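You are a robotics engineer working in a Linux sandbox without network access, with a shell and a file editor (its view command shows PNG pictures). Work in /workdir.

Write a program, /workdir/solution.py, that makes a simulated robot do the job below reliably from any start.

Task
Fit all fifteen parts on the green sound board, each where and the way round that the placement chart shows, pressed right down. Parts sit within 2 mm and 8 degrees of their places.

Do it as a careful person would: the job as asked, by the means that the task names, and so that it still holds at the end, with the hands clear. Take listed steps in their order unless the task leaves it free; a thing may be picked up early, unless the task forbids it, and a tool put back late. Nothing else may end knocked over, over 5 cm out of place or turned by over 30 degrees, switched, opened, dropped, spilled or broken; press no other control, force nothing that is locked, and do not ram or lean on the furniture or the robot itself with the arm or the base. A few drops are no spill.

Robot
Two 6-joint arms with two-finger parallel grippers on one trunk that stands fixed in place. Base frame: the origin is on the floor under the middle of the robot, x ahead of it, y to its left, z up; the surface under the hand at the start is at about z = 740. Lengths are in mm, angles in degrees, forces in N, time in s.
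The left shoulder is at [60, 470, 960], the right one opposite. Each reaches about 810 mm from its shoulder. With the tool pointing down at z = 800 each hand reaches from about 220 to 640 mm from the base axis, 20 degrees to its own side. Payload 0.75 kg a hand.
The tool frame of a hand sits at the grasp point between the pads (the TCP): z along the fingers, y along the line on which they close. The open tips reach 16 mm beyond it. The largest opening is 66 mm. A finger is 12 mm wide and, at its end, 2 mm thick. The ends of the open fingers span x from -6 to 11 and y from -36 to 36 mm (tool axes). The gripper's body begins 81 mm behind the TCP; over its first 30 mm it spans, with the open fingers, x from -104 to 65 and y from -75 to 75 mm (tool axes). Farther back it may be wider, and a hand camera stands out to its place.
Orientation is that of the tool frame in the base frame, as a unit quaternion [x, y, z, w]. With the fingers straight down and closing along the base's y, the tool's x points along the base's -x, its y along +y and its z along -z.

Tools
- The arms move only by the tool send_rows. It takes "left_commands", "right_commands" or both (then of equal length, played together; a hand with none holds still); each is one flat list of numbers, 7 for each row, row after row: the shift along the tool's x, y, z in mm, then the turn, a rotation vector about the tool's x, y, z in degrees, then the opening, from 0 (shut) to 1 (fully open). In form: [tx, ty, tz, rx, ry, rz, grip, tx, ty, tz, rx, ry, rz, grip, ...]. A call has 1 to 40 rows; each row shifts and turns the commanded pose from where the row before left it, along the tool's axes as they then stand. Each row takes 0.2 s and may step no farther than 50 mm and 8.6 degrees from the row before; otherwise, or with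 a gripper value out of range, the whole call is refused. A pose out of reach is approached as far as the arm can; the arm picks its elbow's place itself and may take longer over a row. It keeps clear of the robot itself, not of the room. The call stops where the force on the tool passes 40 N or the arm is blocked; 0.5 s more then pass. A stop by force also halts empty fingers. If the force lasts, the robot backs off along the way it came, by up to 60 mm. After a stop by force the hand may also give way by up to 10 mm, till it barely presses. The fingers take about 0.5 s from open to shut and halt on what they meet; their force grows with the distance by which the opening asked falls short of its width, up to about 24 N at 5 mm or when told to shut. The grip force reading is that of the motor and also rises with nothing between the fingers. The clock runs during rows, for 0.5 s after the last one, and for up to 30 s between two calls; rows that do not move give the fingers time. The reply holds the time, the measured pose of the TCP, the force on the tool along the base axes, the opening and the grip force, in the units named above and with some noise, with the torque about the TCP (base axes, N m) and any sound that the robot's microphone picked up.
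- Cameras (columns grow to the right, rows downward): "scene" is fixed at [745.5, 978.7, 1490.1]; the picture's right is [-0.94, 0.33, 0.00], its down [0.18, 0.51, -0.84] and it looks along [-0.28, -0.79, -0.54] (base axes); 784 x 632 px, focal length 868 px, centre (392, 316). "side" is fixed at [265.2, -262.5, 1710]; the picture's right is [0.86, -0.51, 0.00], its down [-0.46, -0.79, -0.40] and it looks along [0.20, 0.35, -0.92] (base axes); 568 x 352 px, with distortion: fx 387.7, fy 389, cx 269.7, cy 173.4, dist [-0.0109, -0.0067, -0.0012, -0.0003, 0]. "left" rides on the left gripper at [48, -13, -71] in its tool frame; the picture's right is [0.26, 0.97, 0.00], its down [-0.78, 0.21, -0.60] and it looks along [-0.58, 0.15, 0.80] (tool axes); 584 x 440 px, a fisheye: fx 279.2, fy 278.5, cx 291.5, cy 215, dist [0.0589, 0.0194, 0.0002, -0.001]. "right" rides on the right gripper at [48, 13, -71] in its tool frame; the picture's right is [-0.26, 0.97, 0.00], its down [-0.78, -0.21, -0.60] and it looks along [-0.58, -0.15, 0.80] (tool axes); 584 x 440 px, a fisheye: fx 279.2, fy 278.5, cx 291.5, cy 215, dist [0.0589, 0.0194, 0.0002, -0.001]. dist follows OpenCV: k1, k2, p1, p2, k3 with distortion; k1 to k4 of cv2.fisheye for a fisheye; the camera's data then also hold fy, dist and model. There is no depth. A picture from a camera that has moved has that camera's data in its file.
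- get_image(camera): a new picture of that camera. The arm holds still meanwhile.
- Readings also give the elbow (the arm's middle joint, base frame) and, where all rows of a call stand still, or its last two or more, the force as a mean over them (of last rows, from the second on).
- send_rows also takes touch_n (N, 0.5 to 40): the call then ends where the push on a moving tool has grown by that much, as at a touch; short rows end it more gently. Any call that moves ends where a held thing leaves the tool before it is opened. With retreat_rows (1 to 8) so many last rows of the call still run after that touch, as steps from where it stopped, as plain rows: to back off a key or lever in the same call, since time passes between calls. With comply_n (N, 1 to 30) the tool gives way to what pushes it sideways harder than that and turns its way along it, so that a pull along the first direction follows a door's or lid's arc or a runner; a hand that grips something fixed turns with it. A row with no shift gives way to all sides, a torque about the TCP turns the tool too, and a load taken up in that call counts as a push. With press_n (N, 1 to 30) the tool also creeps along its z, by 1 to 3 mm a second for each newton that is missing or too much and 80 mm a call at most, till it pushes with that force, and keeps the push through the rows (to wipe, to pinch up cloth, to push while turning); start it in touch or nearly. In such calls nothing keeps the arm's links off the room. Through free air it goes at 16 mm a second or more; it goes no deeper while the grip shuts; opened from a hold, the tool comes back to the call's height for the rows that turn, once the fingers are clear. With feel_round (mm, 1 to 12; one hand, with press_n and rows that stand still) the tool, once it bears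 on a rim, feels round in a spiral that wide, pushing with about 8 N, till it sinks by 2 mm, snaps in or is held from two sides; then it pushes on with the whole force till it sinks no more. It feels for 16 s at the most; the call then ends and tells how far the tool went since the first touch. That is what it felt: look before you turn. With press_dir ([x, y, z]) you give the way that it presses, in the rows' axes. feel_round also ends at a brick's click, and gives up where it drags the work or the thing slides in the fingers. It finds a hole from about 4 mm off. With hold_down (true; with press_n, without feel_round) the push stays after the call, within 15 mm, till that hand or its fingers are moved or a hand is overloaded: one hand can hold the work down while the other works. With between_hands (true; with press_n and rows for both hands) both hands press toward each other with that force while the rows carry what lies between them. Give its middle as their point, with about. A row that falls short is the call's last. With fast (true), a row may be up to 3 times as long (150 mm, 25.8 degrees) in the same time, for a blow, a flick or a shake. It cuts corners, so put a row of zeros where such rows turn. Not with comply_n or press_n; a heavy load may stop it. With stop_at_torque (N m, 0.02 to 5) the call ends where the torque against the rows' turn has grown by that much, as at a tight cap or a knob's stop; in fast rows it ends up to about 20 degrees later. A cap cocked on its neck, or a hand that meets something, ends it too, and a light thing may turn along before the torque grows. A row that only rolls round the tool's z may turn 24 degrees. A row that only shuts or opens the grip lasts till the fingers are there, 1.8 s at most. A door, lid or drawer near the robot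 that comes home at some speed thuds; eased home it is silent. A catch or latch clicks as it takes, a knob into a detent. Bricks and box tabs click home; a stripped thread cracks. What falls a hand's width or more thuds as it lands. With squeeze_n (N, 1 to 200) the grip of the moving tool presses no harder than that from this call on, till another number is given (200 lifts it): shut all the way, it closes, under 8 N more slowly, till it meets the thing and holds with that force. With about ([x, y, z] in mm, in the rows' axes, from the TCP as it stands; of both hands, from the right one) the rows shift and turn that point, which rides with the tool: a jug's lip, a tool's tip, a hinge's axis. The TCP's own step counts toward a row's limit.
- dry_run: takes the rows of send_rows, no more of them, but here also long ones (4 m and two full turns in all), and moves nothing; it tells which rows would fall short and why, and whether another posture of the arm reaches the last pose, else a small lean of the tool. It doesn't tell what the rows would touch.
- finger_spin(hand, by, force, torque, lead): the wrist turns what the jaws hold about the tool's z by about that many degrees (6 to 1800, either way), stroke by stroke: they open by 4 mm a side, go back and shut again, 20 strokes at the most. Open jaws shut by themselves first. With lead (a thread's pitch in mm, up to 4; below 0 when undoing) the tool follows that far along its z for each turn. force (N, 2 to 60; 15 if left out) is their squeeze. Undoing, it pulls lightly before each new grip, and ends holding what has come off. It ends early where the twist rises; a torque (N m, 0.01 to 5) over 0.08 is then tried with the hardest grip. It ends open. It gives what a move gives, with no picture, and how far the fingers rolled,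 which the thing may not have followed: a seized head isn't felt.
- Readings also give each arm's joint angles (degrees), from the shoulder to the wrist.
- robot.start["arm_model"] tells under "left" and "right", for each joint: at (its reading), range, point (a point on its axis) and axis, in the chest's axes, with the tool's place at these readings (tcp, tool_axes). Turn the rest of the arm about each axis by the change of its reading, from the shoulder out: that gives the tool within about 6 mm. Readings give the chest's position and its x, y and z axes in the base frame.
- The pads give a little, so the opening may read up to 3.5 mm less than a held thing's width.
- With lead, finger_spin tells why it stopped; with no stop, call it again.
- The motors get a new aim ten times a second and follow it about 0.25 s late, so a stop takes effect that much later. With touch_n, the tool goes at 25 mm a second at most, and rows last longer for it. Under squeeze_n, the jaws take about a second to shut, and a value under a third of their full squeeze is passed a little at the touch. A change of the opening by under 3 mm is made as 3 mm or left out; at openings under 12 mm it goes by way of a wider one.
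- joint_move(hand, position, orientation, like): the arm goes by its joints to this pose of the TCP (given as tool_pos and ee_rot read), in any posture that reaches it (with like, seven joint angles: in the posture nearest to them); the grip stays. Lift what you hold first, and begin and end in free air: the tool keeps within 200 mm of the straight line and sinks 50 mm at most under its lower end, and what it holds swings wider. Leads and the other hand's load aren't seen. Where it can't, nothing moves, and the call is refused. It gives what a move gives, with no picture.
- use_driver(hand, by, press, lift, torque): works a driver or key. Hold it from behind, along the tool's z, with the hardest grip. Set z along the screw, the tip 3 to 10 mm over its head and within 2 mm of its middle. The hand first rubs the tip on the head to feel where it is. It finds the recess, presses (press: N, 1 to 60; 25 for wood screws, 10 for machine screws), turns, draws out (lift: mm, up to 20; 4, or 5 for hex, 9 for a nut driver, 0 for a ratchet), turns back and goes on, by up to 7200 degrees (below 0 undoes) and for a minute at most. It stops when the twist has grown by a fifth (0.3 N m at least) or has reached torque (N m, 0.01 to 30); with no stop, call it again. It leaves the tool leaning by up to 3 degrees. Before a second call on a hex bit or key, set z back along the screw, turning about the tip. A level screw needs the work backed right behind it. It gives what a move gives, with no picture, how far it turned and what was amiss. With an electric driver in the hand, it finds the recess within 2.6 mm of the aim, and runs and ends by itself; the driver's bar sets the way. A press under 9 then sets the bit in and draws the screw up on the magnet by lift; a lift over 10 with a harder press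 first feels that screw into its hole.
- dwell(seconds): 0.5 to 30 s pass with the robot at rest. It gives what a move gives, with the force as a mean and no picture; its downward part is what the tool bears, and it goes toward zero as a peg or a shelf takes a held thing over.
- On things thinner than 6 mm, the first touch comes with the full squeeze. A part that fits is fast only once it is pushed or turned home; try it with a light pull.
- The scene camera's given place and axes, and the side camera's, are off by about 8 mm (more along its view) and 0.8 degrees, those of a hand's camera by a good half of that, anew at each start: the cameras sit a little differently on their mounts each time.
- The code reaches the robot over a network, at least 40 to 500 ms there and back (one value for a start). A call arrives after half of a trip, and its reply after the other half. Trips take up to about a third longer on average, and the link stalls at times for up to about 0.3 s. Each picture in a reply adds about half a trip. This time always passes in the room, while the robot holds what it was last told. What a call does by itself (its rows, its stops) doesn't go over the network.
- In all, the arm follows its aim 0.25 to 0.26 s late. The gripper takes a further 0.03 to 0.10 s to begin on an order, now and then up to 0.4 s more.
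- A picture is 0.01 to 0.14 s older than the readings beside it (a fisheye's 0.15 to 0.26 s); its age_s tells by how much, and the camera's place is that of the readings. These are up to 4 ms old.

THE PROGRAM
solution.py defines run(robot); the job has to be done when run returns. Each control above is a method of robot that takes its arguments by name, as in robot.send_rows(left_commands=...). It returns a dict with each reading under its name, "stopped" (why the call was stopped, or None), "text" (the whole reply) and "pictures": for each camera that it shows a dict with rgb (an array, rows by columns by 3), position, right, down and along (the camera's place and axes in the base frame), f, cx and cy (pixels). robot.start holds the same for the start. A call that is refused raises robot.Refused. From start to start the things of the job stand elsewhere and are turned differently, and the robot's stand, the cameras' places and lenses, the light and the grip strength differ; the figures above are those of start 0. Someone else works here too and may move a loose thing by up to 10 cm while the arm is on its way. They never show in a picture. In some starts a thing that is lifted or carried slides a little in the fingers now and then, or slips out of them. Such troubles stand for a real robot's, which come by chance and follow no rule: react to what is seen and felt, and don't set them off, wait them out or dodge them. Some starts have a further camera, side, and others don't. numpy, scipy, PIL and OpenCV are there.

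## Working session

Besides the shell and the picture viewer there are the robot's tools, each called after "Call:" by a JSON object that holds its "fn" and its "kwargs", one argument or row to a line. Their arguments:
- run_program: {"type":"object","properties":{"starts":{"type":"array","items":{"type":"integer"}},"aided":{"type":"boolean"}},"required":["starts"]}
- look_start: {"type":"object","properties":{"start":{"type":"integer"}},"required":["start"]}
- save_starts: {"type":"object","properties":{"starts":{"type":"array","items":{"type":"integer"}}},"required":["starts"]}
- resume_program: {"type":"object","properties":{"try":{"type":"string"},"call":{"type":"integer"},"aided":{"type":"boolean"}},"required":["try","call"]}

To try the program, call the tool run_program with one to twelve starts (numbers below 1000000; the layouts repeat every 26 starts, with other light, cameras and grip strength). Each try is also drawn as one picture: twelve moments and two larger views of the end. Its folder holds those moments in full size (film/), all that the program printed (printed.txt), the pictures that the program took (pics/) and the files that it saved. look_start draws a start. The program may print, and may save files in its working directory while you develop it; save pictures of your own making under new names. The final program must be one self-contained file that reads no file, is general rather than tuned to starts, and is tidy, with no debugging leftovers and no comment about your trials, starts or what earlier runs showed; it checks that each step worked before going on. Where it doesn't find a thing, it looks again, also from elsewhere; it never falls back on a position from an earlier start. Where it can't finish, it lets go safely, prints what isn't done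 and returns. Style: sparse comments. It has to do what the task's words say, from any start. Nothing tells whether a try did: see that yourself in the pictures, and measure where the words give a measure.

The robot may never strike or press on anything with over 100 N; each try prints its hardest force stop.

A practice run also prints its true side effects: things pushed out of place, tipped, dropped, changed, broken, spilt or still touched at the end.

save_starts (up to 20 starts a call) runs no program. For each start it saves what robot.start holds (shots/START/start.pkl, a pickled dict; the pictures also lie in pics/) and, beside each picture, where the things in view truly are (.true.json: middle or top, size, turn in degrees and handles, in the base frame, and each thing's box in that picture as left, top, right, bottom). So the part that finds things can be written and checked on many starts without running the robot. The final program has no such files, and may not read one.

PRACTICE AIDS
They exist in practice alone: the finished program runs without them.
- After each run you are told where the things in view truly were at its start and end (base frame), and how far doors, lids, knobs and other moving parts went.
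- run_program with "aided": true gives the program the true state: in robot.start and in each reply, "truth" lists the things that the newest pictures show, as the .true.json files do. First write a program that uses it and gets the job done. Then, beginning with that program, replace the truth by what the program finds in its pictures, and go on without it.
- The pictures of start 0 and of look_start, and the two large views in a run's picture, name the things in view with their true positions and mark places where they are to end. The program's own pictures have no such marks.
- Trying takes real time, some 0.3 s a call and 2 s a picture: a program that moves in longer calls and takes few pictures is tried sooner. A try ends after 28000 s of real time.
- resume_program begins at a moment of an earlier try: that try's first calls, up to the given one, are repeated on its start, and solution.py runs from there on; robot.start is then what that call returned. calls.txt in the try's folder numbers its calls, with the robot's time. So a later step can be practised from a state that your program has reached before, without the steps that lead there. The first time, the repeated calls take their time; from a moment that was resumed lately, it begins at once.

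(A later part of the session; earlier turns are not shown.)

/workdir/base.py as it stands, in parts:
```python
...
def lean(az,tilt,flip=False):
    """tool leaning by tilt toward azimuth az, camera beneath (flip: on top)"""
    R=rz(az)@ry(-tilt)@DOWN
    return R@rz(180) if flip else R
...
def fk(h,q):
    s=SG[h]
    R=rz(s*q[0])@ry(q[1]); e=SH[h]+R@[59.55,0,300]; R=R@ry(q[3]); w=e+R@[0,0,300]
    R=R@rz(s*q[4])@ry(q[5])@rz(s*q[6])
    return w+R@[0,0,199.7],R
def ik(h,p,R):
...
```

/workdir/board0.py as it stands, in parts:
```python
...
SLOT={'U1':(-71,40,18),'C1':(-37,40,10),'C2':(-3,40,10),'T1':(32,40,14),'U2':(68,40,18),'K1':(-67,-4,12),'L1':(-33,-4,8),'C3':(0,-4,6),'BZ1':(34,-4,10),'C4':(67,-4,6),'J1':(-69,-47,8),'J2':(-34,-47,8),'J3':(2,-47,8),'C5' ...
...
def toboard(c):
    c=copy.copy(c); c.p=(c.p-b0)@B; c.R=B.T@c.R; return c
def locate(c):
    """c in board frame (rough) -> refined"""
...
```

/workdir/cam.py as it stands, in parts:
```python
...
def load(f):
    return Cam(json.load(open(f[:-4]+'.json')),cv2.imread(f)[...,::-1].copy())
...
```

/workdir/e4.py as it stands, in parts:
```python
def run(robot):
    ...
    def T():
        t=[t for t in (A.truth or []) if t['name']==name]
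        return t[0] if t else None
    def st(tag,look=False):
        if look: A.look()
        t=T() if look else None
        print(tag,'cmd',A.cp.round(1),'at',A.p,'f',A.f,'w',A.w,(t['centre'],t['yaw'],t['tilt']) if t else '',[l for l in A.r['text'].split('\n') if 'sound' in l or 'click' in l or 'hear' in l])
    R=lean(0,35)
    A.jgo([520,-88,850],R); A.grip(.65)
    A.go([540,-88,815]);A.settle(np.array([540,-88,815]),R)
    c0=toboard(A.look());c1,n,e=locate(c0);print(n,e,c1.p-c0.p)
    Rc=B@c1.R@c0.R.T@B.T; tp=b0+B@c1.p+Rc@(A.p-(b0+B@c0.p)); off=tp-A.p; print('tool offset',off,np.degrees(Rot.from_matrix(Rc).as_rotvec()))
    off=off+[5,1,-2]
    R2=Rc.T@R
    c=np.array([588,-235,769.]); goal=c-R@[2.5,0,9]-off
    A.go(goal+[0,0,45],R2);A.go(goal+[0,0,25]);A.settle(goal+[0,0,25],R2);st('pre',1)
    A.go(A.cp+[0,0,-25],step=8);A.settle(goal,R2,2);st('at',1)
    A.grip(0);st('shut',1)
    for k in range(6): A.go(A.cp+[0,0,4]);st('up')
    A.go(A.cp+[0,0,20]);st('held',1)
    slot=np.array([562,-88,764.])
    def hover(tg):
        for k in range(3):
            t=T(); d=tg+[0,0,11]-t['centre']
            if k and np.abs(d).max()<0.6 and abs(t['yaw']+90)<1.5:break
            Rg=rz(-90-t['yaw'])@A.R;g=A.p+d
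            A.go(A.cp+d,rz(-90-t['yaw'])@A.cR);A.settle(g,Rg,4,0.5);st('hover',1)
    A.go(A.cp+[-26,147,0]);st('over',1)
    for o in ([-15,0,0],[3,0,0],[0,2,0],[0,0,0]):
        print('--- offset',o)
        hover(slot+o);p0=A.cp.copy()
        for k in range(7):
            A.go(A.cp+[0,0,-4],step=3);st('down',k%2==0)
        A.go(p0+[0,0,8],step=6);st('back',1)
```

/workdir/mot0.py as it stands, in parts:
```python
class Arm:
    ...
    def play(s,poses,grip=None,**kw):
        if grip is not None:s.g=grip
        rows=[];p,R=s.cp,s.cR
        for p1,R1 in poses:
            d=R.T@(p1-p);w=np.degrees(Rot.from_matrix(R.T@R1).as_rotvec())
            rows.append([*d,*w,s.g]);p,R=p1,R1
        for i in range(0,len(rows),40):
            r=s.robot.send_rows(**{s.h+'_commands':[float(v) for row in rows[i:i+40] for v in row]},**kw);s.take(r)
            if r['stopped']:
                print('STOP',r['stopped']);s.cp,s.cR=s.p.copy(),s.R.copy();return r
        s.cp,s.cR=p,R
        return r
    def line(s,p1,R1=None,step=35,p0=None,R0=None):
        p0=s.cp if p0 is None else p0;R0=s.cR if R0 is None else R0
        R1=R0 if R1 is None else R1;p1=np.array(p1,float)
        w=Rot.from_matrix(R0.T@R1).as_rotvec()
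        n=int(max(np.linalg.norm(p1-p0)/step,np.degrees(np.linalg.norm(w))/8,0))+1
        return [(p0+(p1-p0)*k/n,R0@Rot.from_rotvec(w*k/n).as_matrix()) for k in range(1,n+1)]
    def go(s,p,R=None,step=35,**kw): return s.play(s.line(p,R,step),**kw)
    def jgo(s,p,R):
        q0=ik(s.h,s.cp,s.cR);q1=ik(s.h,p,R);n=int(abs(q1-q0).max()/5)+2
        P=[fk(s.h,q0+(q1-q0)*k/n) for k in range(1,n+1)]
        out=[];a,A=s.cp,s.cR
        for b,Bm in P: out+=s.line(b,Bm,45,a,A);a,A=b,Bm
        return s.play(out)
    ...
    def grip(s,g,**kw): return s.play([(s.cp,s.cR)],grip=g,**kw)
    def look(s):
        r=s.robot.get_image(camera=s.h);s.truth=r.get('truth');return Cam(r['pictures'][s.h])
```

```bash
cd /workdir; cat runs/009_start0/printed.txt | cut -c1-170 | head -52
```

```text
20 0.05634681645778538 [  2.27572995 -14.55967423   4.33400929]
tool offset [-14.79183916  -0.25122616   2.98396548] [3.47233464 0.45757397 0.08903852]
pre cmd [ 593.4 -237.8  799. ] at [ 594.  -235.6  801.1] f [1.5 0.3 2.4] w 43.0 ([588.0, -235.0, 762.0], -90.0, 0) []
at cmd [ 596.7 -236.6  776.7] at [ 594.1 -235.5  776. ] f [-4.5 -2.4  1.4] w 43.0 ([588.0, -235.0, 762.0], -90.0, 0) []
shut cmd [ 596.7 -236.6  776.7] at [ 595.8 -234.7  777.1] f [-2.7 -1.4  2.3] w 24.8 ([589.0, -234.0, 763.0], -90.0, 0) []
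up cmd [ 596.7 -236.6  780.7] at [ 595.4 -235.   776.8] f [ 0.5  0.6 -0.9] w 24.8  []
up cmd [ 596.7 -236.6  784.7] at [ 594.9 -234.9  776.3] f [ 5.1  2.4 -2.7] w 24.8  []
up cmd [ 596.7 -236.6  788.7] at [ 593.6 -235.5  776.5] f [ 8.1  3.5 -4.6] w 24.8  []
up cmd [ 596.7 -236.6  792.7] at [ 593. -236.  779.] f [ 4.7  3.2 -4.3] w 24.8  []
up cmd [ 596.7 -236.6  796.7] at [ 593.2 -236.1  783.1] f [ 5.2  3.8 -5. ] w 24.8  []
up cmd [ 596.7 -236.6  800.7] at [ 592.9 -236.2  787.3] f [ 6.  3. -5.] w 24.8  []
held cmd [ 596.7 -236.6  820.7] at [ 592.6 -236.2  805.9] f [ 4.3  1.6 -3.4] w 24.8 ([586.0, -236.0, 792.0], -90.0, 1) []
over cmd [570.7 -89.6 820.7] at [568.8 -89.5 821.2] f [-6.7 -5.8  0.9] w 24.8 ([562.0, -88.0, 807.0], -89.0, 1) []
--- offset [-15, 0, 0]
hover cmd [553.8 -91.2 794.4] at [552.  -90.8 785.9] f [ 2.4  1.6 -1. ] w 24.8 ([544.0, -89.0, 771.0], -90.0, 2) []
hover cmd [558.5 -89.4 796.3] at [556.7 -88.4 794. ] f [-2.3 -2.5  0.9] w 24.8 ([550.0, -87.0, 779.0], -90.0, 1) []
hover cmd [554.5 -89.6 795.2] at [552.3 -90.  787.5] f [-2.8 -4.1 -2. ] w 24.8 ([545.0, -88.0, 772.0], -90.0, 2) []
down cmd [554.5 -89.6 791.2] at [552.7 -89.2 788. ] f [0.4 1.  0.1] w 24.8 ([546.0, -88.0, 773.0], -90.0, 1) []
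down cmd [554.5 -89.6 787.2] at [553.7 -89.  788.4] f [-0.3  0.2  1. ] w 24.8  []
down cmd [554.5 -89.6 783.2] at [553.5 -89.  785.8] f [-3.7 -2.6  2.5] w 24.8 ([546.0, -87.0, 771.0], -90.0, 1) []
down cmd [554.5 -89.6 779.2] at [554.3 -88.1 786. ] f [-6.4 -5.5  5.5] w 24.8  []
down cmd [554.5 -89.6 775.2] at [555.7 -87.1 785.8] f [-3.1 -3.5  8.3] w 24.8 ([549.0, -85.0, 771.0], -90.0, 0) []
down cmd [554.5 -89.6 771.2] at [556.9 -86.4 785.6] f [-6.8 -6.4 11.9] w 24.8  []
down cmd [554.5 -89.6 767.2] at [559.1 -85.9 785.5] f [-5.9 -5.9 14. ] w 24.8 ([551.0, -84.0, 771.0], -90.0, 4) []
back cmd [554.5 -89.6 803.2] at [552.3 -91.3 787.9] f [ 7.4  7.6 -4.8] w 24.8 ([544.0, -90.0, 773.0], -90.0, 6) []
--- offset [3, 0, 0]
hover cmd [576.2 -91.7 789.4] at [574.3 -89.1 789.9] f [0.7 0.9 1.8] w 24.8 ([567.0, -87.0, 776.0], -90.0, 6) []
hover cmd [575.8 -86.4 803.4] at [571.9 -91.4 785.7] f [ 4.4  3.4 -3.8] w 24.8 ([565.0, -90.0, 772.0], -90.0, 6) []
hover cmd [576.3 -88.7 804.1] at [571.9 -89.1 789.7] f [ 5.   6.5 -3.5] w 24.8 ([565.0, -88.0, 776.0], -90.0, 6) []
down cmd [576.3 -88.7 800.1] at [572.5 -89.3 790.3] f [ 5.   5.  -2.2] w 24.8 ([565.0, -87.0, 776.0], -90.0, 6) []
down cmd [576.3 -88.7 796.1] at [573.2 -88.4 790.6] f [ 4.5  3.5 -0.6] w 24.8  []
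down cmd [576.3 -88.7 792.1] at [573.8 -87.4 791.1] f [2.6 2.6 0.2] w 24.8 ([567.0, -86.0, 777.0], -90.0, 5) []
down cmd [576.3 -88.7 788.1] at [574.6 -87.2 791.3] f [-0.6 -1.4  2.4] w 24.8  []
down cmd [576.3 -88.7 784.1] at [574.5 -87.2 787.3] f [-1.2 -1.6  2.3] w 24.8 ([567.0, -85.0, 773.0], -90.0, 5) []
down cmd [576.3 -88.7 780.1] at [575.  -86.8 785. ] f [0.6 2.5 3.4] w 24.8  []
down cmd [576.3 -88.7 776.1] at [575.5 -86.5 785. ] f [-6.1 -4.1  7.8] w 24.8 ([568.0, -85.0, 771.0], -90.0, 5) []
back cmd [576.3 -88.7 812.1] at [572.3 -89.2 797.4] f [ 6.9  8.3 -4.4] w 24.8 ([565.0, -87.0, 783.0], -90.0, 10) []
--- offset [0, 2, 0]
hover cmd [570.9 -86.3 788.3] at [570.6 -87.4 792.6] f [-2.8 -2.9  2. ] w 24.8 ([563.0, -86.0, 778.0], -90.0, 10) []
hover cmd [571.6 -86.  791.4] at [566.1 -87.  785.4] f [-3.  -4.3 -0.7] w 24.8 ([559.0, -85.0, 771.0], -90.0, 10) []
hover cmd [573.7 -88.4 795.3] at [569.1 -88.  789.3] f [-3.5 -3.1 -0.6] w 24.8 ([562.0, -86.0, 775.0], -90.0, 11) []
down cmd [573.7 -88.4 791.3] at [569.9 -88.1 789.6] f [-1.4 -1.1  1.3] w 24.8 ([562.0, -86.0, 775.0], -90.0, 11) []
down cmd [573.7 -88.4 787.3] at [569.9 -87.8 788.3] f [-5.8 -5.7  2.4] w 24.8  []
down cmd [573.7 -88.4 783.3] at [570.1 -87.9 785.1] f [-4.3 -5.   2.3] w 24.8 ([563.0, -86.0, 771.0], -90.0, 10) []
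down cmd [573.7 -88.4 779.3] at [571.3 -87.1 785.1] f [-4.  -3.4  4.7] w 24.8  []
down cmd [573.7 -88.4 775.3] at [571.9 -86.8 784.8] f [-7.6 -7.9  9.3] w 24.8 ([564.0, -85.0, 770.0], -90.0, 12) []
down cmd [573.7 -88.4 771.3] at [574.7 -86.8 783.5] f [-7.4 -6.   9.4] w 24.8  []
down cmd [573.7 -88.4 767.3] at [576.7 -87.1 782.4] f [-5.2 -4.6 10.3] w 24.8 ([568.0, -85.0, 769.0], -90.0, 25) []
back cmd [573.7 -88.4 803.3] at [570.5 -90.3 788.4] f [ 7.9  7.7 -4. ] w 24.8 ([562.0, -89.0, 775.0], -89.0, 27) []
--- offset [0, 0, 0]
hover cmd [574.2 -92.6 784.9] at [570.8 -91.1 787.1] f [-5.9 -6.   2.3] w 24.8 ([562.0, -89.0, 773.0], -90.0, 28) []
hover cmd [571.1 -89.9 786.6] at [571.3 -89.4 788.9] f [-0.6 -1.   1.6] w 24.8 ([562.0, -88.0, 775.0], -90.0, 27) []
```

```bash
cd /workdir
cat > e5.py <<'E'
def run(robot):
    A=Arm(robot,'right');h='right'
    A.jgo([520,-60,840],lean(0,45)); A.grip(.3)
    q0=ik(h,A.cp,A.cR);log=[]
    def to(qs,tag,pic=False):
        r=A.play([fk(h,q) for q in qs]);q=ik(h,A.p,A.R)
        e=dict(tag=tag,cmd=qs[-1],q=q,qr=A.q,p=A.p,R=A.R,f=A.f,t=r['time_s'],rt=time.time())
        if pic:
            c0=toboard(A.look());c1,n,er=locate(c0)
            if c1 is not None: e['c0']=(c0.p,c0.R);e['c1']=(c1.p,c1.R,n,er)
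        log.append(e)
    J=np.array([1,1,0,1,1,1,1.])
    for amp,st in((2.5,.25),):
        seq=np.r_[np.arange(st,amp+.01,st),np.arange(amp-st,-amp-.01,-st),np.arange(-amp+st,amp+.01,st)]
        for k,a in enumerate(seq): to([q0+J*a],'ramp',k%5==4)
    for k in range(8): to([q0+J*(amp+.05*(k+1))],'fine')
    for k in range(3): to([q0+J*(amp+.4)]*5,'hold')
    rng=np.random.default_rng(0)
    for k in range(10):
        t=q0+J*rng.uniform(-1,1,7)*.7
        to([t+J*3*(-1)**i*(1-i/12) for i in range(12) for _ in range(2)]+[t],'dither',True)
    for k in range(16):
        t=q0+J*rng.choice([-1,1],7)*rng.uniform(0,3,7)
        to([t],'step')
    pickle.dump(log,open('log.pkl','wb'))
E
cat base.py cam.py <(tail -n +2 board0.py) mot0.py e5.py > solution.py
```

```text
(no output)
```

Call:
{"fn": "run_program", "kwargs": {
  "starts": [0]
}}

```text
start 0: the program crashed; ended at 61 s after 74 calls; force stops 0; side effects: none; picture: runs/010_start0/film.png
truly, at the start (base frame, mm): buzzer middle [490.0, 264.0, 749.0], turned -2.0 degrees; power jack middle [636.0, -32.0, 745.0], turned 77.0 degrees; relay middle [332.0, -81.0, 748.0], turned 80.0 degrees; terminal block middle [557.0, 265.0, 746.0], turned 180.0 degrees; terminal block middle [473.0, 27.0, 758.0], turned -168.0 degrees; film capacitor middle [650.0, -228.0, 744.0], turned 150.0 degrees; choke coil middle [400.0, -265.0, 747.0], turned 159.0 degrees; volume control middle [622.0, 41.0, 747.0], turned -57.0 degrees; audio transformer middle [397.0, -166.0, 749.0], turned 146.0 degrees; small capacitor middle [606.0, 288.0, 746.0], turned 165.0 degrees; small capacitor middle [588.0, -306.0, 746.0], turned 51.0 degrees; voice module middle [588.0, -235.0, 762.0], turned -90.0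 degrees; large capacitor middle [377.0, 263.0, 749.0], turned 170.0 degrees; large capacitor middle [410.0, -49.0, 749.0], turned -45.0 degrees; amplifier module middle [340.0, -32.0, 747.0], turned -64.0 degrees; minus key middle [456.0, 400.0, 755.0], turned -109.0 degrees
truly, at the end (base frame, mm): buzzer middle [490.0, 264.0, 749.0], turned -2.0 degrees; power jack middle [636.0, -32.0, 745.0], turned 77.0 degrees; relay middle [332.0, -81.0, 748.0], turned 80.0 degrees; terminal block middle [557.0, 265.0, 746.0], turned 180.0 degrees; terminal block middle [473.0, 27.0, 758.0], turned -168.0 degrees; film capacitor middle [650.0, -228.0, 744.0], turned 150.0 degrees; choke coil middle [400.0, -265.0, 747.0], turned 159.0 degrees; volume control middle [622.0, 41.0, 747.0], turned -57.0 degrees; audio transformer middle [397.0, -166.0, 749.0], turned 146.0 degrees; small capacitor middle [606.0, 288.0, 746.0], turned 165.0 degrees; small capacitor middle [588.0, -306.0, 746.0], turned 51.0 degrees; voice module middle [588.0, -235.0, 762.0], turned -90.0 degrees; large capacitor middle [377.0, 263.0, 749.0], turned 170.0 degrees; large capacitor middle [410.0, -49.0, 749.0], turned -45.0 degrees; amplifier module middle [340.0, -32.0, 747.0], turned -64.0 degrees; white parts tray middle [522.0, -210.0, 746.0], turned -90.0 degrees
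Traceback (most recent call last):
  File "solution.py", line 177, in run
    to([t+J*3*(-1)**i*(1-i/12) for i in range(12) for _ in range(2)]+[t],'dither',True)
    ~~^^^^^^^^^^^^^^^^^^^^^^^^^^^^^^^^^^^^^^^^^^^^^^^^^^^^^^^^^^^^^^^^^^^^^^^^^^^^^^^^^
  File "solution.py", line 162, in to
    r=A.play([fk(h,q) for q in qs]);q=ik(h,A.p,A.R)
  File "solution.py", line 130, in play
    r=s.robot.send_rows(**{s.h+'_commands':[float(v) for row in rows[i:i+40] for v in row]},**kw);s.take(r)
Refused: row 3 steps farther than a row can; nothing moved
```

```bash
cd /workdir; cat > an5.py <<'E'
import pickle,numpy as np,sys
from scipy.spatial.transform import Rotation as Rot
np.set_printoptions(precision=2,suppress=True,linewidth=200,sign=' ')
L=pickle.load(open(sys.argv[1]+'/log.pkl','rb'));I=[0,1,3,4,5,6];q0=L[0]['cmd']-.25
for e in L:
    s=''
    if 'c1' in e: s=f"{e['c1'][0]-e['c0'][0]} {np.degrees(Rot.from_matrix(e['c1'][1]@e['c0'][1].T).as_rotvec())}"
    print(e['tag'][:4],'%5.2f'%(e['cmd']-q0)[0],(e['q']-q0)[I] if e['tag'] in('ramp','fine','hold') else '',(e['cmd']-e['q'])[I] if e['tag'] not in('ramp','fine','hold') else '',s)
print(L[-1]['t']-L[0]['t'],L[-1]['rt']-L[0]['rt'],q0,L[-1]['qr']-L[-1]['q'])
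E
python3 an5.py runs/010_start0
```

```text
Traceback (most recent call last):
  File "/workdir/an5.py", line 4, in <module>
    L=pickle.load(open(sys.argv[1]+'/log.pkl','rb'));I=[0,1,3,4,5,6];q0=L[0]['cmd']-.25
                  ~~~~^^^^^^^^^^^^^^^^^^^^^^^^^^^^^
FileNotFoundError: [Errno 2] No such file or directory: 'runs/010_start0/log.pkl'
```

```bash
cd /workdir; python3 - <<'E'
s=open('mot0.py').read()
s=s.replace("""        for p1,R1 in poses:
            d=""","""        ps=[];a,A=p,R
        for b,Bm in poses: ps+=s.line(b,Bm,48,a,A);a,A=b,Bm
        for p1,R1 in ps:
            d=""")
open('mot0.py','w').write(s)
s=open('e5.py').read()
s=s.replace("        log.append(e)\n","        log.append(e);pickle.dump(log,open('log.pkl','wb'))\n").replace("t+J*3*(-1)**i*(1-i/12) for i in range(12) for _ in range(2)","t+J*1.8*(-1)**i*(1-i/12) for i in range(12) for _ in range(2)")
open('e5.py','w').write(s)
E
cat base.py cam.py <(tail -n +2 board0.py) mot0.py e5.py > solution.py
```

```text
(no output)
```

Call:
{"fn": "run_program", "kwargs": {
  "starts": [0],
  "aided": true
}}

```text
start 0: the program ran to its end; ended at 149 s after 109 calls; force stops 0; side effects: none; picture: runs/011_start0/film.png
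truly, at the start (base frame, mm): buzzer middle [490.0, 264.0, 749.0], turned -2.0 degrees; power jack middle [636.0, -32.0, 745.0], turned 77.0 degrees; relay middle [332.0, -81.0, 748.0], turned 80.0 degrees; terminal block middle [557.0, 265.0, 746.0], turned 180.0 degrees; terminal block middle [473.0, 27.0, 758.0], turned -168.0 degrees; film capacitor middle [650.0, -228.0, 744.0], turned 150.0 degrees; choke coil middle [400.0, -265.0, 747.0], turned 159.0 degrees; volume control middle [622.0, 41.0, 747.0], turned -57.0 degrees; audio transformer middle [397.0, -166.0, 749.0], turned 146.0 degrees; small capacitor middle [606.0, 288.0, 746.0], turned 165.0 degrees; small capacitor middle [588.0, -306.0, 746.0], turned 51.0 degrees; voice module middle [588.0, -235.0, 762.0], turned -90.0 degrees; large capacitor middle [377.0, 263.0, 749.0], turned 170.0 degrees; large capacitor middle [410.0, -49.0, 749.0], turned -45.0 degrees; amplifier module middle [340.0, -32.0, 747.0], turned -64.0 degrees; minus key middle [456.0, 400.0, 755.0], turned -109.0 degrees
truly, at the end (base frame, mm): buzzer middle [490.0, 264.0, 749.0], turned -2.0 degrees; power jack middle [636.0, -32.0, 745.0], turned 77.0 degrees; relay middle [332.0, -81.0, 748.0], turned 80.0 degrees; terminal block middle [557.0, 265.0, 746.0], turned 180.0 degrees; terminal block middle [473.0, 27.0, 758.0], turned -168.0 degrees; film capacitor middle [650.0, -228.0, 744.0], turned 150.0 degrees; choke coil middle [400.0, -265.0, 747.0], turned 159.0 degrees; volume control middle [622.0, 41.0, 747.0], turned -57.0 degrees; audio transformer middle [397.0, -166.0, 749.0], turned 146.0 degrees; small capacitor middle [606.0, 288.0, 746.0], turned 165.0 degrees; small capacitor middle [588.0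, -306.0, 746.0], turned 51.0 degrees; voice module middle [588.0, -235.0, 762.0], turned -90.0 degrees; large capacitor middle [377.0, 263.0, 749.0], turned 170.0 degrees; large capacitor middle [410.0, -49.0, 749.0], turned -45.0 degrees; amplifier module middle [340.0, -32.0, 747.0], turned -64.0 degrees; white parts tray middle [522.0, -210.0, 746.0], turned -90.0 degrees
```

```bash
cd /workdir; python3 an5.py runs/011_start0
```

```text
ramp  0.25 [ 0.21 -0.09 -0.46  1.16  0.32 -0.55]  
ramp  0.50 [ 0.22  0.04  0.13  0.84  0.14  0.37]  
ramp  0.75 [ 0.69  0.32  0.33  1.14  0.48  0.52]  
ramp  1.00 [ 0.87  0.59  0.65  1.13  0.77  1.02]  
ramp  1.25 [ 0.91  0.94  0.59  2.13  0.96  0.62]  [  2.47 -16.1    2.48] [-1.42  2.95  0.21]
ramp  1.50 [ 1.27  1.21  0.82  2.06  1.18  0.98]  
ramp  1.75 [ 1.62  1.44  1.29  2.13  1.76  1.66]  
ramp  2.00 [ 1.92  1.65  1.39  2.4   2.03  1.88]  
ramp  2.25 [ 2.07  1.77  2.03  2.16  1.83  2.39]  
ramp  2.50 [ 2.37  2.16  2.01  2.54  2.28  2.5 ]  [  1.97 -16.2    2.55] [-1.54  2.95  0.1 ]
ramp  2.25 [ 2.39  2.08  2.3   2.37  1.79  2.4 ]  
ramp  2.00 [ 2.09  2.14  2.11  2.65  1.81  1.6 ]  
ramp  1.75 [ 1.96  2.19  1.86  2.45  1.82  1.8 ]  
ramp  1.50 [ 1.64  2.19  1.71  2.35  1.69  1.18]  
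ramp  1.25 [ 1.55  2.17  1.53  1.69  1.39  1.24]  [  2.34 -16.71   2.46] [-1.57  2.93  0.08]
ramp  1.00 [ 1.11  2.13  1.34  1.53  0.66  1.  ]  
ramp  0.75 [ 1.05  2.08  0.99  1.49  0.81  0.66]  
ramp  0.50 [ 0.85  2.    0.41  1.16  0.89  0.57]  
ramp  0.25 [ 0.49  1.54  0.37  0.57  0.32  0.21]  
ramp  0.00 [ 0.18  1.33  0.12  0.97  0.21 -0.37]  [  2.97 -16.55   1.93] [-1.44  2.88  0.24]
ramp -0.25 [-0.13  1.09  0.07  0.5  -0.12 -0.43]  
ramp -0.50 [-0.39  0.65 -0.23  0.33 -0.78 -0.67]  
ramp -0.75 [-0.5   0.69 -0.84 -0.01 -0.5  -0.96]  
ramp -1.00 [-0.69  0.48 -0.96 -0.46 -0.58 -0.9 ]  
ramp -1.25 [-1.12  0.12 -1.12 -0.52 -0.97 -1.42]  [  2.73 -17.2    1.3 ] [-1.46  2.83  0.4 ]
ramp -1.50 [-1.37 -0.18 -1.15 -0.84 -1.5  -1.57]  
ramp -1.75 [-1.56 -0.5  -1.19 -1.22 -1.68 -1.53]  
ramp -2.00 [-2.01 -0.85 -1.46 -0.95 -1.97 -2.5 ]  
ramp -2.25 [-2.19 -1.06 -1.69 -1.24 -2.26 -2.62]  
ramp -2.50 [-2.44 -1.22 -2.16 -1.65 -2.51 -2.8 ]  
ramp -2.25 [-2.43 -1.38 -2.11 -1.77 -2.59 -2.22]  
ramp -2.00 [-2.05 -1.31 -2.22 -1.66 -2.07 -1.9 ]  
ramp -1.75 [-1.91 -1.34 -2.1  -1.57 -1.81 -1.66]  
ramp -1.50 [-1.66 -1.37 -1.93 -0.98 -1.67 -1.59]  
ramp -1.25 [-1.47 -1.45 -1.41 -0.88 -1.7  -1.18]  [  4.01 -15.08   2.53] [-1.78  2.99  0.6 ]
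ramp -1.00 [-1.2  -1.35 -0.94 -0.71 -1.5  -0.69]  
ramp -0.75 [-0.83 -1.22 -0.86 -0.58 -1.12 -0.5 ]  
ramp -0.50 [-0.68 -0.97 -0.62 -0.16 -0.9  -0.46]  
ramp -0.25 [-0.38 -0.64 -0.58  0.14 -0.45 -0.43]  
ramp  0.00 [-0.16 -0.31 -0.26  0.26 -0.19 -0.08]  [  3.09 -16.29   1.45] [-1.28  2.86  0.42]
ramp  0.25 [ 0.15 -0.23  0.23  0.68  0.14  0.24]  
ramp  0.50 [ 0.34 -0.1   0.38  0.75  0.12  0.47]  
ramp  0.75 [ 0.7   0.3   0.59  0.79  0.33  0.91]  
ramp  1.00 [ 0.91  0.52  0.93  0.81  0.71  1.51]  
ramp  1.25 [ 1.06  0.78  0.98  1.2   0.96  1.38]  [  2.43 -16.15   2.59] [-1.5   2.97  0.14]
ramp  1.50 [ 1.36  0.97  1.12  1.8   1.35  1.34]  
ramp  1.75 [ 1.67  1.27  1.37  2.01  1.6   1.7 ]  
ramp  2.00 [ 1.95  1.45  1.89  2.01  1.63  2.06]  
ramp  2.25 [ 2.19  1.82  1.92  2.21  1.88  2.2 ]  
ramp  2.50 [ 2.38  2.07  2.23  2.43  2.2   2.66]  [  1.82 -16.03   3.06] [-1.6   2.92  0.05]
fine  2.55 [ 2.4   2.17  2.29  2.67  2.27  2.66]  
fine  2.60 [ 2.5   2.33  2.23  3.11  2.32  2.57]  
fine  2.65 [ 2.54  2.37  2.23  3.07  2.42  2.62]  
fine  2.70 [ 2.48  2.38  2.5   3.02  2.25  2.87]  
fine  2.75 [ 2.56  2.37  2.57  2.98  2.3   3.09]  
fine  2.80 [ 2.61  2.52  2.59  3.67  2.91  2.25]  
fine  2.85 [ 2.67  2.54  2.53  3.51  2.87  2.42]  
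fine  2.90 [ 2.69  2.5   2.63  3.52  2.69  2.4 ]  
hold  2.90 [ 2.74  2.57  2.56  3.52  2.87  2.51]  
hold  2.90 [ 2.75  2.6   2.58  3.49  2.85  2.56]  
hold  2.90 [ 2.78  2.63  2.6   3.45  2.79  2.53]  
dith  0.19  [ 0.   -0.24 -0.4  -0.7   0.23  0.52] [  2.79 -16.     2.25] [-1.29  2.96  0.32]
dith  0.32  [-0.14 -0.67  0.24 -0.32  0.2  -0.32] [  2.22 -15.91   2.96] [-1.46  3.01  0.33]
dith  0.32  [-0.07 -0.23  0.07 -0.47  0.19  0.15] [  3.07 -16.64   1.73] [-1.42  2.9   0.31]
dith -0.53  [ 0.   -0.1   0.05 -0.23  0.37 -0.25] [  2.53 -16.17   1.81] [-1.32  3.01  0.18]
dith  0.26  [-0.15 -0.41  0.17 -0.34 -0.04 -0.2 ] [  2.79 -16.21   2.05] [-1.39  3.    0.21]
dith -0.27  [-0.2  -0.38  0.02 -0.35 -0.13 -0.17] [  2.87 -16.5    2.17] [-1.52  2.94  0.21]
dith  0.13  [-0.05 -0.11 -0.1  -0.55  0.24 -0.22] [  3.25 -16.34   1.84] [-1.42  2.94  0.3 ]
dith  0.47  [-0.16 -0.51 -0.03 -0.34  0.03 -0.16] [  3.01 -16.37   2.07] [-1.51  2.94  0.23]
dith -0.07  [ 0.08 -0.47 -0.54 -0.34  0.43 -0.02] [  2.91 -16.     2.2 ] [-1.46  2.97  0.27]
dith  0.11  [-0.24 -0.19  0.11 -0.43 -0.03 -0.16] [  2.93 -16.22   2.23] [-1.46  2.92  0.31]
step  1.50  [ 0.11  0.58  0.19 -0.56  0.26 -0.19] 
step  1.24  [-0.14 -1.15 -0.84  0.01  0.18 -0.15] 
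step  2.87  [ 0.35  0.85 -0.68 -0.9   0.83  0.38] 
step  1.62  [-0.24  0.57  0.3  -0.34  0.13  0.16] 
step  2.79  [-0.01 -0.6   0.16 -0.65 -0.18 -0.29] 
step  2.66  [-0.14 -1.28  0.25 -0.53 -0.2  -0.29] 
step -1.88  [-0.04  0.55 -0.73 -0.49  0.1  -0.2 ] 
step  2.47  [-0.38 -1.    0.05  0.16  0.21 -0.52] 
step  2.59  [ 0.03 -1.16  0.11 -0.25  0.58  0.34] 
step -2.64  [ 0.24 -1.23  0.04 -0.3   0.19 -0.36] 
step -2.24  [ 0.15  0.75 -0.91  0.04  0.55 -0.64] 
step  1.74  [-0.3  -1.08 -0.23 -0.53  0.67 -0.23] 
step -0.96  [ 0.19 -1.24 -0.39 -0.53 -0.09  0.18] 
step  0.53  [-0.04 -1.38  0.49 -0.63 -0.13 -0.13] 
step -0.38  [-0.04 -0.37  0.35 -0.7   0.23 -0.06] 
step  1.38  [ 0.   -1.2  -0.4  -0.76 -0.2   0.51] 
143.20000000000002 180.04733228683472 [ 52.13  45.85  -0.25  73.06 -53.76  43.8   86.84] [-0.01 -0.03  0.    0.02 -0.07 -0.1  -0.06]
```

```bash
cd /workdir; cat > an5b.py <<'E'
from base import *
np.set_printoptions(precision=2,suppress=True,linewidth=200,sign=' ')
L=pickle.load(open('runs/011_start0/log.pkl','rb'))
for e in L[36:71]:
    p,R=fk('right',e['cmd'])
    print(e['tag'][:4],e['p']-p,np.degrees(Rot.from_matrix(e['R']@R.T).as_rotvec()),e['f'])
E
python3 an5b.py
```

```text
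ramp [ 1.19  1.74  5.56] [ 0.99 -0.27 -0.06] [-0.6 -0.8  2. ]
ramp [ 1.67  1.14  5.27] [ 0.96 -0.16 -0.08] [ 0.9 -1.   2.1]
ramp [ 1.77  1.6   5.55] [ 0.78 -0.19 -0.04] [ 0.8  0.5  1.5]
ramp [ 1.9  0.9  4.4] [ 0.66 -0.18 -0.1 ] [-0.4 -1.1  0.8]
ramp [ 0.65  0.55  4.41] [ 0.69 -0.01 -0.22] [-1.9 -3.3  1.9]
ramp [ 1.91  1.66  6.69] [ 0.96 -0.29  0.  ] [ 0.7  0.7  1.5]
ramp [ 1.5   2.51  5.62] [ 0.92 -0.36  0.1 ] [ 0.1 -0.2  1.2]
ramp [ 1.91  1.52  5.73] [ 0.9  -0.48 -0.16] [ 0.2 -0.1  0.8]
ramp [ 3.03  1.57  6.49] [ 0.87 -0.49 -0.07] [ 0.8 -1.1  1.7]
ramp [ 2.48  2.18  7.22] [ 0.89 -0.34 -0.07] [ 0.8  0.3  1.4]
ramp [ 2.03  2.63  6.71] [ 0.91 -0.34 -0.08] [ 0.4  0.3  2.1]
ramp [ 1.61  2.54  6.16] [ 0.86 -0.39  0.14] [-0.2 -0.3  2.4]
ramp [ 2.3   3.29  6.27] [ 0.85 -0.47  0.25] [ 0.6  1.1  2.2]
ramp [ 2.6   2.3   5.84] [ 0.86 -0.46 -0.01] [ 0.4  0.2  2.2]
fine [ 2.31  1.94  4.99] [ 0.86 -0.3  -0.11] [-0.7 -1.9  1.4]
fine [ 1.41  2.59  3.94] [ 0.97 -0.03 -0.18] [-1.1 -2.1  1.1]
fine [ 1.81  2.54  4.38] [ 0.93 -0.12 -0.18] [ 0.8  2.1  2.5]
fine [ 2.22  1.59  3.73] [ 1.03 -0.1  -0.24] [ 2.   1.4  1.3]
fine [ 2.22  1.85  4.37] [ 1.13 -0.19 -0.3 ] [ 1.4  1.2  1.4]
fine [ 0.73 -0.09  2.51] [ 0.38  0.35 -0.33] [-3.3 -5.2  1.7]
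fine [ 1.53  0.86  3.75] [ 0.55  0.12 -0.24] [ 0.9  0.4  1.1]
fine [ 1.84  1.42  4.39] [ 0.68  0.07 -0.04] [ 1.   0.4  1.5]
hold [ 1.54  1.32  4.09] [ 0.62  0.07 -0.19] [-0.8  0.   0.8]
hold [ 1.44  1.32  3.79] [ 0.62  0.07 -0.19] [-0.8  0.6  1.7]
hold [ 1.24  1.52  3.39] [ 0.58  0.07 -0.08] [ 0.2  0.   2.2]
dith [-2.64 -1.06 -6.12] [-0.33  0.86  0.2 ] [-0.7 -1.6 -1.4]
dith [-1.7   1.6  -6.22] [ 0.19  0.48 -0.11] [ 2.9  5.4 -1.1]
dith [-1.37  1.17 -2.85] [ 0.15  0.42  0.09] [ 0.4  0.1 -0.1]
dith [-0.28  1.32 -1.1 ] [ 0.52  0.16 -0.03] [ 1.   2.3  1.1]
dith [-1.67  1.09 -3.86] [ 0.1   0.38 -0.18] [ 1.   2.  -0.9]
dith [-2.46  0.58 -4.45] [-0.07  0.46 -0.19] [ 1.2  4.  -1.3]
dith [-1.7   0.67 -2.7 ] [ 0.45  0.5  -0.21] [ 0.5 -0.4 -0.4]
dith [-2.49  0.33 -6.13] [-0.11  0.56 -0.11] [ 3.6  4.9 -1.6]
dith [-2.26 -2.07 -8.83] [-0.3   0.84  0.04] [ 1.4  0.8 -2. ]
dith [-2.4   2.04 -2.04] [ 0.26  0.35 -0.09] [-0.2 -0.3  0.6]
```

```bash
cd /workdir; python3 - <<'E'
s=open('e4.py').read()
s=s.replace("c=np.array([588,-235,769.])","c=np.array([588,-235,763.])")
i=s.index("    for o in (")
s=s[:i]+'''    for o,fr in (([1.5,1,0],3),([-1,-1.5,0],2),([0,0,0],4),([2,2,0],4)):
        print('--- offset',o,fr)
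        hover(slot+o);p0=A.cp.copy();t0=A.r['time_s']
        d=[float(v) for v in A.cR.T@[0,0,-1]]
        r=A.play([(A.cp,A.cR)]*2,press_n=10,feel_round=fr,press_dir=d)
        print([l for l in r['text'].split('\\n') if not l.startswith(('left','right_','chest','right j'))],r['time_s']-t0)
        st('felt',1)
        r=A.play([(A.cp,A.cR)]*2);st('still')
        A.go(A.cp+[0,0,12],step=6);st('back');A.go(A.cp+[0,0,12],step=6);st('back',1)
        A.go(A.cp+[0,0,12],step=6);st('back',1)
'''
s=s.replace("for k in range(3):\n            t=T()","for k in range(2):\n            t=T()").replace("    for k in range(6): A.go(A.cp+[0,0,4]);st('up')\n    A.go(A.cp+[0,0,20])","    A.go(A.cp+[0,0,50],step=6)")
open('e6.py','w').write(s)
E
cat base.py cam.py <(tail -n +2 board0.py) mot0.py e6.py > solution.py
```

```text
(no output)
```

Call:
{"fn": "run_program", "kwargs": {
  "starts": [0,18],
  "aided": true
}}

```text
start 0: the program ran to its end; ended at 132 s after 103 calls; force stops 0; side effects: sb u2 is still touched; picture: runs/012_start0/film.png
truly, at the start (base frame, mm): buzzer middle [490.0, 264.0, 749.0], turned -2.0 degrees; power jack middle [636.0, -32.0, 745.0], turned 77.0 degrees; relay middle [332.0, -81.0, 748.0], turned 80.0 degrees; terminal block middle [557.0, 265.0, 746.0], turned 180.0 degrees; terminal block middle [473.0, 27.0, 758.0], turned -168.0 degrees; film capacitor middle [650.0, -228.0, 744.0], turned 150.0 degrees; choke coil middle [400.0, -265.0, 747.0], turned 159.0 degrees; volume control middle [622.0, 41.0, 747.0], turned -57.0 degrees; audio transformer middle [397.0, -166.0, 749.0], turned 146.0 degrees; small capacitor middle [606.0, 288.0, 746.0], turned 165.0 degrees; small capacitor middle [588.0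, -306.0, 746.0], turned 51.0 degrees; voice module middle [588.0, -235.0, 762.0], turned -90.0 degrees; large capacitor middle [377.0, 263.0, 749.0], turned 170.0 degrees; large capacitor middle [410.0, -49.0, 749.0], turned -45.0 degrees; amplifier module middle [340.0, -32.0, 747.0], turned -64.0 degrees; minus key middle [456.0, 400.0, 755.0], turned -109.0 degrees
truly, at the end (base frame, mm): buzzer middle [490.0, 264.0, 749.0], turned -2.0 degrees; power jack middle [636.0, -32.0, 745.0], turned 77.0 degrees; relay middle [332.0, -81.0, 748.0], turned 80.0 degrees; terminal block middle [557.0, 265.0, 746.0], turned 180.0 degrees; terminal block middle [473.0, 27.0, 758.0], turned -168.0 degrees; film capacitor middle [650.0, -228.0, 744.0], turned 150.0 degrees; choke coil middle [400.0, -265.0, 747.0], turned 159.0 degrees; volume control middle [622.0, 41.0, 747.0], turned -57.0 degrees; audio transformer middle [397.0, -166.0, 749.0], turned 146.0 degrees; small capacitor middle [606.0, 288.0, 746.0], turned 165.0 degrees; small capacitor middle [588.0, -306.0, 746.0], turned 51.0 degrees; voice module middle [559.0, -90.0, 770.0], turned -90.0 degrees; large capacitor middle [377.0, 263.0, 749.0], turned 170.0 degrees; large capacitor middle [410.0, -49.0, 749.0], turned -45.0 degrees; amplifier module middle [340.0, -32.0, 747.0], turned -64.0 degrees; white parts tray middle [520.0, -211.0, 746.0], turned -91.0 degrees
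commanded pose is now the measured one
['time_s: 63.1', 'the right tool went since the first touch: [5.9, -0.3, -6.1]', 'stopped in row 2 (right hand): it sank and bears again, or is held from two sides; the commanded pose is now the measured one'] 5.100000000000001
felt cmd [581.9 -85.7 773.9] at [581.9 -85.7 773.9] f [ 3.   3.8 -1. ] w 24.1 ([570.0, -84.0, 764.0], -88.0, 57) []
still cmd [581.9 -85.7 773.9] at [581.8 -85.8 773.8] f [ 3.9  3.2 -0.3] w 24.1  []
back cmd [581.9 -85.7 785.9] at [579.9 -87.4 773.1] f [ 7.5  8.5 -3.7] w 24.1  []
back cmd [581.9 -85.7 797.9] at [579.9 -87.7 783.6] f [ 6.7  5.5 -4.8] w 24.1 ([568.0, -86.0, 775.0], -88.0, 57) []
back cmd [581.9 -85.7 809.9] at [579.9 -87.4 796. ] f [ 5.5  5.8 -4.2] w 24.1 ([568.0, -86.0, 787.0], -88.0, 57) []
--- offset [0, 0, 0] 4
hover cmd [573.3 -89.1 778.8] at [572.8 -88.9 782.2] f [-7.3 -7.2  1.5] w 24.1 ([560.0, -87.0, 772.0], -91.0, 58) []
hover cmd [578.3 -88.9 799.1] at [573.4 -90.9 782.9] f [ 4.1  3.5 -4.7] w 24.1 ([561.0, -89.0, 774.0], -90.0, 58) []
['time_s: 95.6', 'the right tool went since the first touch: [1.5, -0.6, 0.0]'] 19.299999999999997
felt cmd [578.3 -88.9 799.1] at [580.5 -87.8 774.3] f [-6.4 -5.9  9.3] w 23.8 ([568.0, -86.0, 764.0], -90.0, 57) []
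still cmd [578.3 -88.9 799.1] at [580.5 -87.8 774.3] f [-5.6 -4.3  9.9] w 23.8  []
back cmd [578.3 -88.9 811.1] at [578.6 -88.7 774. ] f [7.4 6.6 1.6] w 23.8  []
back cmd [578.3 -88.9 823.1] at [574.5 -91.7 773.8] f [ 6.7  7.4 -2.5] w 23.8 ([562.0, -90.0, 765.0], -90.0, 59) []
back cmd [578.3 -88.9 835.1] at [573.1 -93.1 780.8] f [ 7.5  8.  -4.6] w 23.8 ([561.0, -91.0, 772.0], -90.0, 59) []
--- offset [2, 2, 0] 4
hover cmd [578.8 -85.2 821. ] at [576.1 -88.6 782.9] f [-4.2 -5.4  1.3] w 23.8 ([564.0, -87.0, 774.0], -90.0, 59) []
hover cmd [579.6 -83.9 826.8] at [574.9 -88.1 781.9] f [-2.  -2.6  0.2] w 23.8 ([563.0, -86.0, 773.0], -90.0, 59) []
['time_s: 127.0', 'the right tool went since the first touch: [1.2, -0.6, -0.1]'] 18.5
felt cmd [579.6 -83.9 826.8] at [579.4 -86.5 773.7] f [-2.4 -0.4 13. ] w 23.8 ([567.0, -85.0, 764.0], -89.0, 57) []
still cmd [579.6 -83.9 826.8] at [579.5 -86.4 773.6] f [-2.  -0.1 13.4] w 23.8  []
back cmd [579.6 -83.9 838.8] at [578.9 -86.8 773.8] f [6.4 5.4 2.6] w 23.8  []
back cmd [579.6 -83.9 850.8] at [574.3 -89.7 773.9] f [ 7.7  7.1 -2.1] w 23.8 ([562.0, -88.0, 764.0], -90.0, 59) []
back cmd [579.6 -83.9 862.8] at [571.7 -91.7 778.6] f [ 4.9  6.4 -4.8] w 23.8 ([559.0, -90.0, 770.0], -90.0, 59) []

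start 18: the program ran to its end; ended at 124 s after 103 calls; force stops 0; side effects: none; picture: runs/012_start18/film.png
truly, at the start (base frame, mm): buzzer middle [365.0, 11.0, 749.0], turned -167.0 degrees; power jack middle [403.0, -60.0, 745.0], turned 66.0 degrees; relay middle [576.0, 275.0, 748.0], turned -30.0 degrees; terminal block middle [438.0, 303.0, 746.0], turned 62.0 degrees; terminal block middle [384.0, 169.0, 746.0], turned 64.0 degrees; film capacitor middle [587.0, -139.0, 744.0], turned -166.0 degrees; choke coil middle [706.0, -225.0, 747.0], turned -120.0 degrees; volume control middle [262.0, 157.0, 747.0], turned -92.0 degrees; audio transformer middle [647.0, -311.0, 749.0], turned 125.0 degrees; small capacitor middle [395.0, -106.0, 746.0], turned -180.0 degrees; small capacitor middle [472.0, -135.0, 746.0], turned 4.0 degrees; voice module middle [588.0, -235.0, 762.0], turned -90.0 degrees; large capacitor middle [614.0, -57.0, 749.0], turned 0.0 degrees; large capacitor middle [307.0, -41.0, 749.0], turned -77.0 degrees; amplifier module middle [507.0, -319.0, 747.0], turned -44.0 degrees; white parts tray middle [522.0, -210.0, 746.0], turned -90.0 degrees
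truly, at the end (base frame, mm): buzzer middle [365.0, 11.0, 749.0], turned -167.0 degrees; power jack middle [403.0, -60.0, 745.0], turned 66.0 degrees; relay middle [576.0, 275.0, 748.0], turned -30.0 degrees; terminal block middle [438.0, 303.0, 746.0], turned 62.0 degrees; terminal block middle [384.0, 169.0, 746.0], turned 64.0 degrees; film capacitor middle [587.0, -139.0, 744.0], turned -166.0 degrees; choke coil middle [706.0, -225.0, 747.0], turned -120.0 degrees; volume control middle [262.0, 157.0, 747.0], turned -92.0 degrees; audio transformer middle [647.0, -311.0, 749.0], turned 125.0 degrees; small capacitor middle [395.0, -106.0, 746.0], turned -180.0 degrees; small capacitor middle [472.0, -135.0, 746.0], turned 4.0 degrees; voice module middle [589.0, -235.0, 762.0], turned -90.0 degrees; large capacitor middle [614.0, -57.0, 749.0], turned 0.0 degrees; large capacitor middle [307.0, -41.0, 749.0], turned -77.0 degrees; amplifier module middle [507.0, -319.0, 747.0], turned -44.0 degrees; pink parts tray middle [522.0, 170.0, 746.0], turned -90.0 degrees
 0.0 degrees)'] 12.699999999999996
felt cmd [ 112.8 2363.7 1035.7] at [508.7  42.4 832.2] f [-1.5 -2.9 -0.3] w 0.0 ([589.0, -235.0, 762.0], -90.0, 0) []
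still cmd [ 112.8 2363.7 1035.7] at [508.7  42.5 832.2] f [-1.2 -4.1  0.5] w 0.0  []
back cmd [ 112.8 2363.7 1047.7] at [507.4  40.1 830.9] f [-0.3  0.7 -2.8] w 0.0  []
back cmd [ 112.8 2363.7 1059.7] at [505.9  38.3 837.4] f [ 5.9  9.8 -3. ] w 0.0 ([589.0, -235.0, 762.0], -90.0, 0) []
back cmd [ 112.8 2363.7 1071.7] at [505.3  36.9 849.5] f [ 6.6  9.8 -3.7] w 0.0 ([589.0, -235.0, 762.0], -90.0, 0) []
--- offset [0, 0, 0] 4
hover cmd [ -13.6 3064.  1049.9] at [500.8  48.2 871.5] f [-0.7 -0.2  0.6] w 0.0 ([589.0, -235.0, 762.0], -90.0, 0) []
hover cmd [-135.8 3787.2 1115. ] at [495.6  53.  871.8] f [-1.1 -0.9  1.2] w 0.0 ([589.0, -235.0, 762.0], -90.0, 0) []
['time_s: 93.2', 'right hand out of reach, approached as far as the arm can: row 2 (row 2: joint 2 at its end (1 is at the shoulder); short by 0.0 mm and 0.0 degrees)'] 12.700000000000003
felt cmd [-135.8 3787.2 1115. ] at [495.6  55.5 865.2] f [-0.4  0.6  1.8] w 0.0 ([589.0, -235.0, 762.0], -90.0, 0) []
still cmd [-135.8 3787.2 1115. ] at [495.6  55.5 864.9] f [0.8 1.3 1.4] w 0.0  []
back cmd [-135.8 3787.2 1127. ] at [493.2  50.9 856.7] f [ 6.2 10.1 -2.4] w 0.0  []
back cmd [-135.8 3787.2 1139. ] at [491.2  48.6 867.7] f [ 9.2 13.1 -1.3] w 0.0 ([589.0, -235.0, 762.0], -90.0, 0) []
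back cmd [-135.8 3787.2 1151. ] at [488.7  45.4 879.6] f [ 9.1 15.3 -1.3] w 0.0 ([589.0, -235.0, 762.0], -90.0, 0) []
--- offset [2, 2, 0] 4
hover cmd [-243.  4485.3 1131.5] at [482.   58.4 900.3] f [-0.9 -3.9  0.9] w 0.0 ([589.0, -235.0, 762.0], -90.0, 0) []
hover cmd [-354.4 5226.5 1234.4] at [475.2  62.7 902.9] f [-0.4 -2.2  1.9] w 0.0 ([589.0, -235.0, 762.0], -90.0, 0) []
['time_s: 119.2', 'right hand out of reach, approached as far as the arm can: row 2 (row 2: joint 2 at its end (1 is at the shoulder); short by 0.0 mm and 0.0 degrees)'] 12.700000000000003
felt cmd [-354.4 5226.5 1234.4] at [475.4  63.4 894.3] f [ 0.  -0.8  1.5] w 0.0 ([589.0, -235.0, 762.0], -90.0, 0) []
still cmd [-354.4 5226.5 1234.4] at [475.4  63.4 894.2] f [ 0.1 -0.6  1.3] w 0.0  []
back cmd [-354.4 5226.5 1246.4] at [474.6  61.5 893.3] f [ 0.8  1.2 -1.5] w 0.0  []
back cmd [-354.4 5226.5 1258.4] at [471.1  57.  899.1] f [ 6.8 13.1 -1.4] w 0.0 ([589.0, -235.0, 762.0], -90.0, 0) []
back cmd [-354.4 5226.5 1270.4] at [468.9  53.6 910.6] f [ 9.7 14.6 -1.1] w 0.0 ([589.0, -235.0, 762.0], -90.0, 0) []
```

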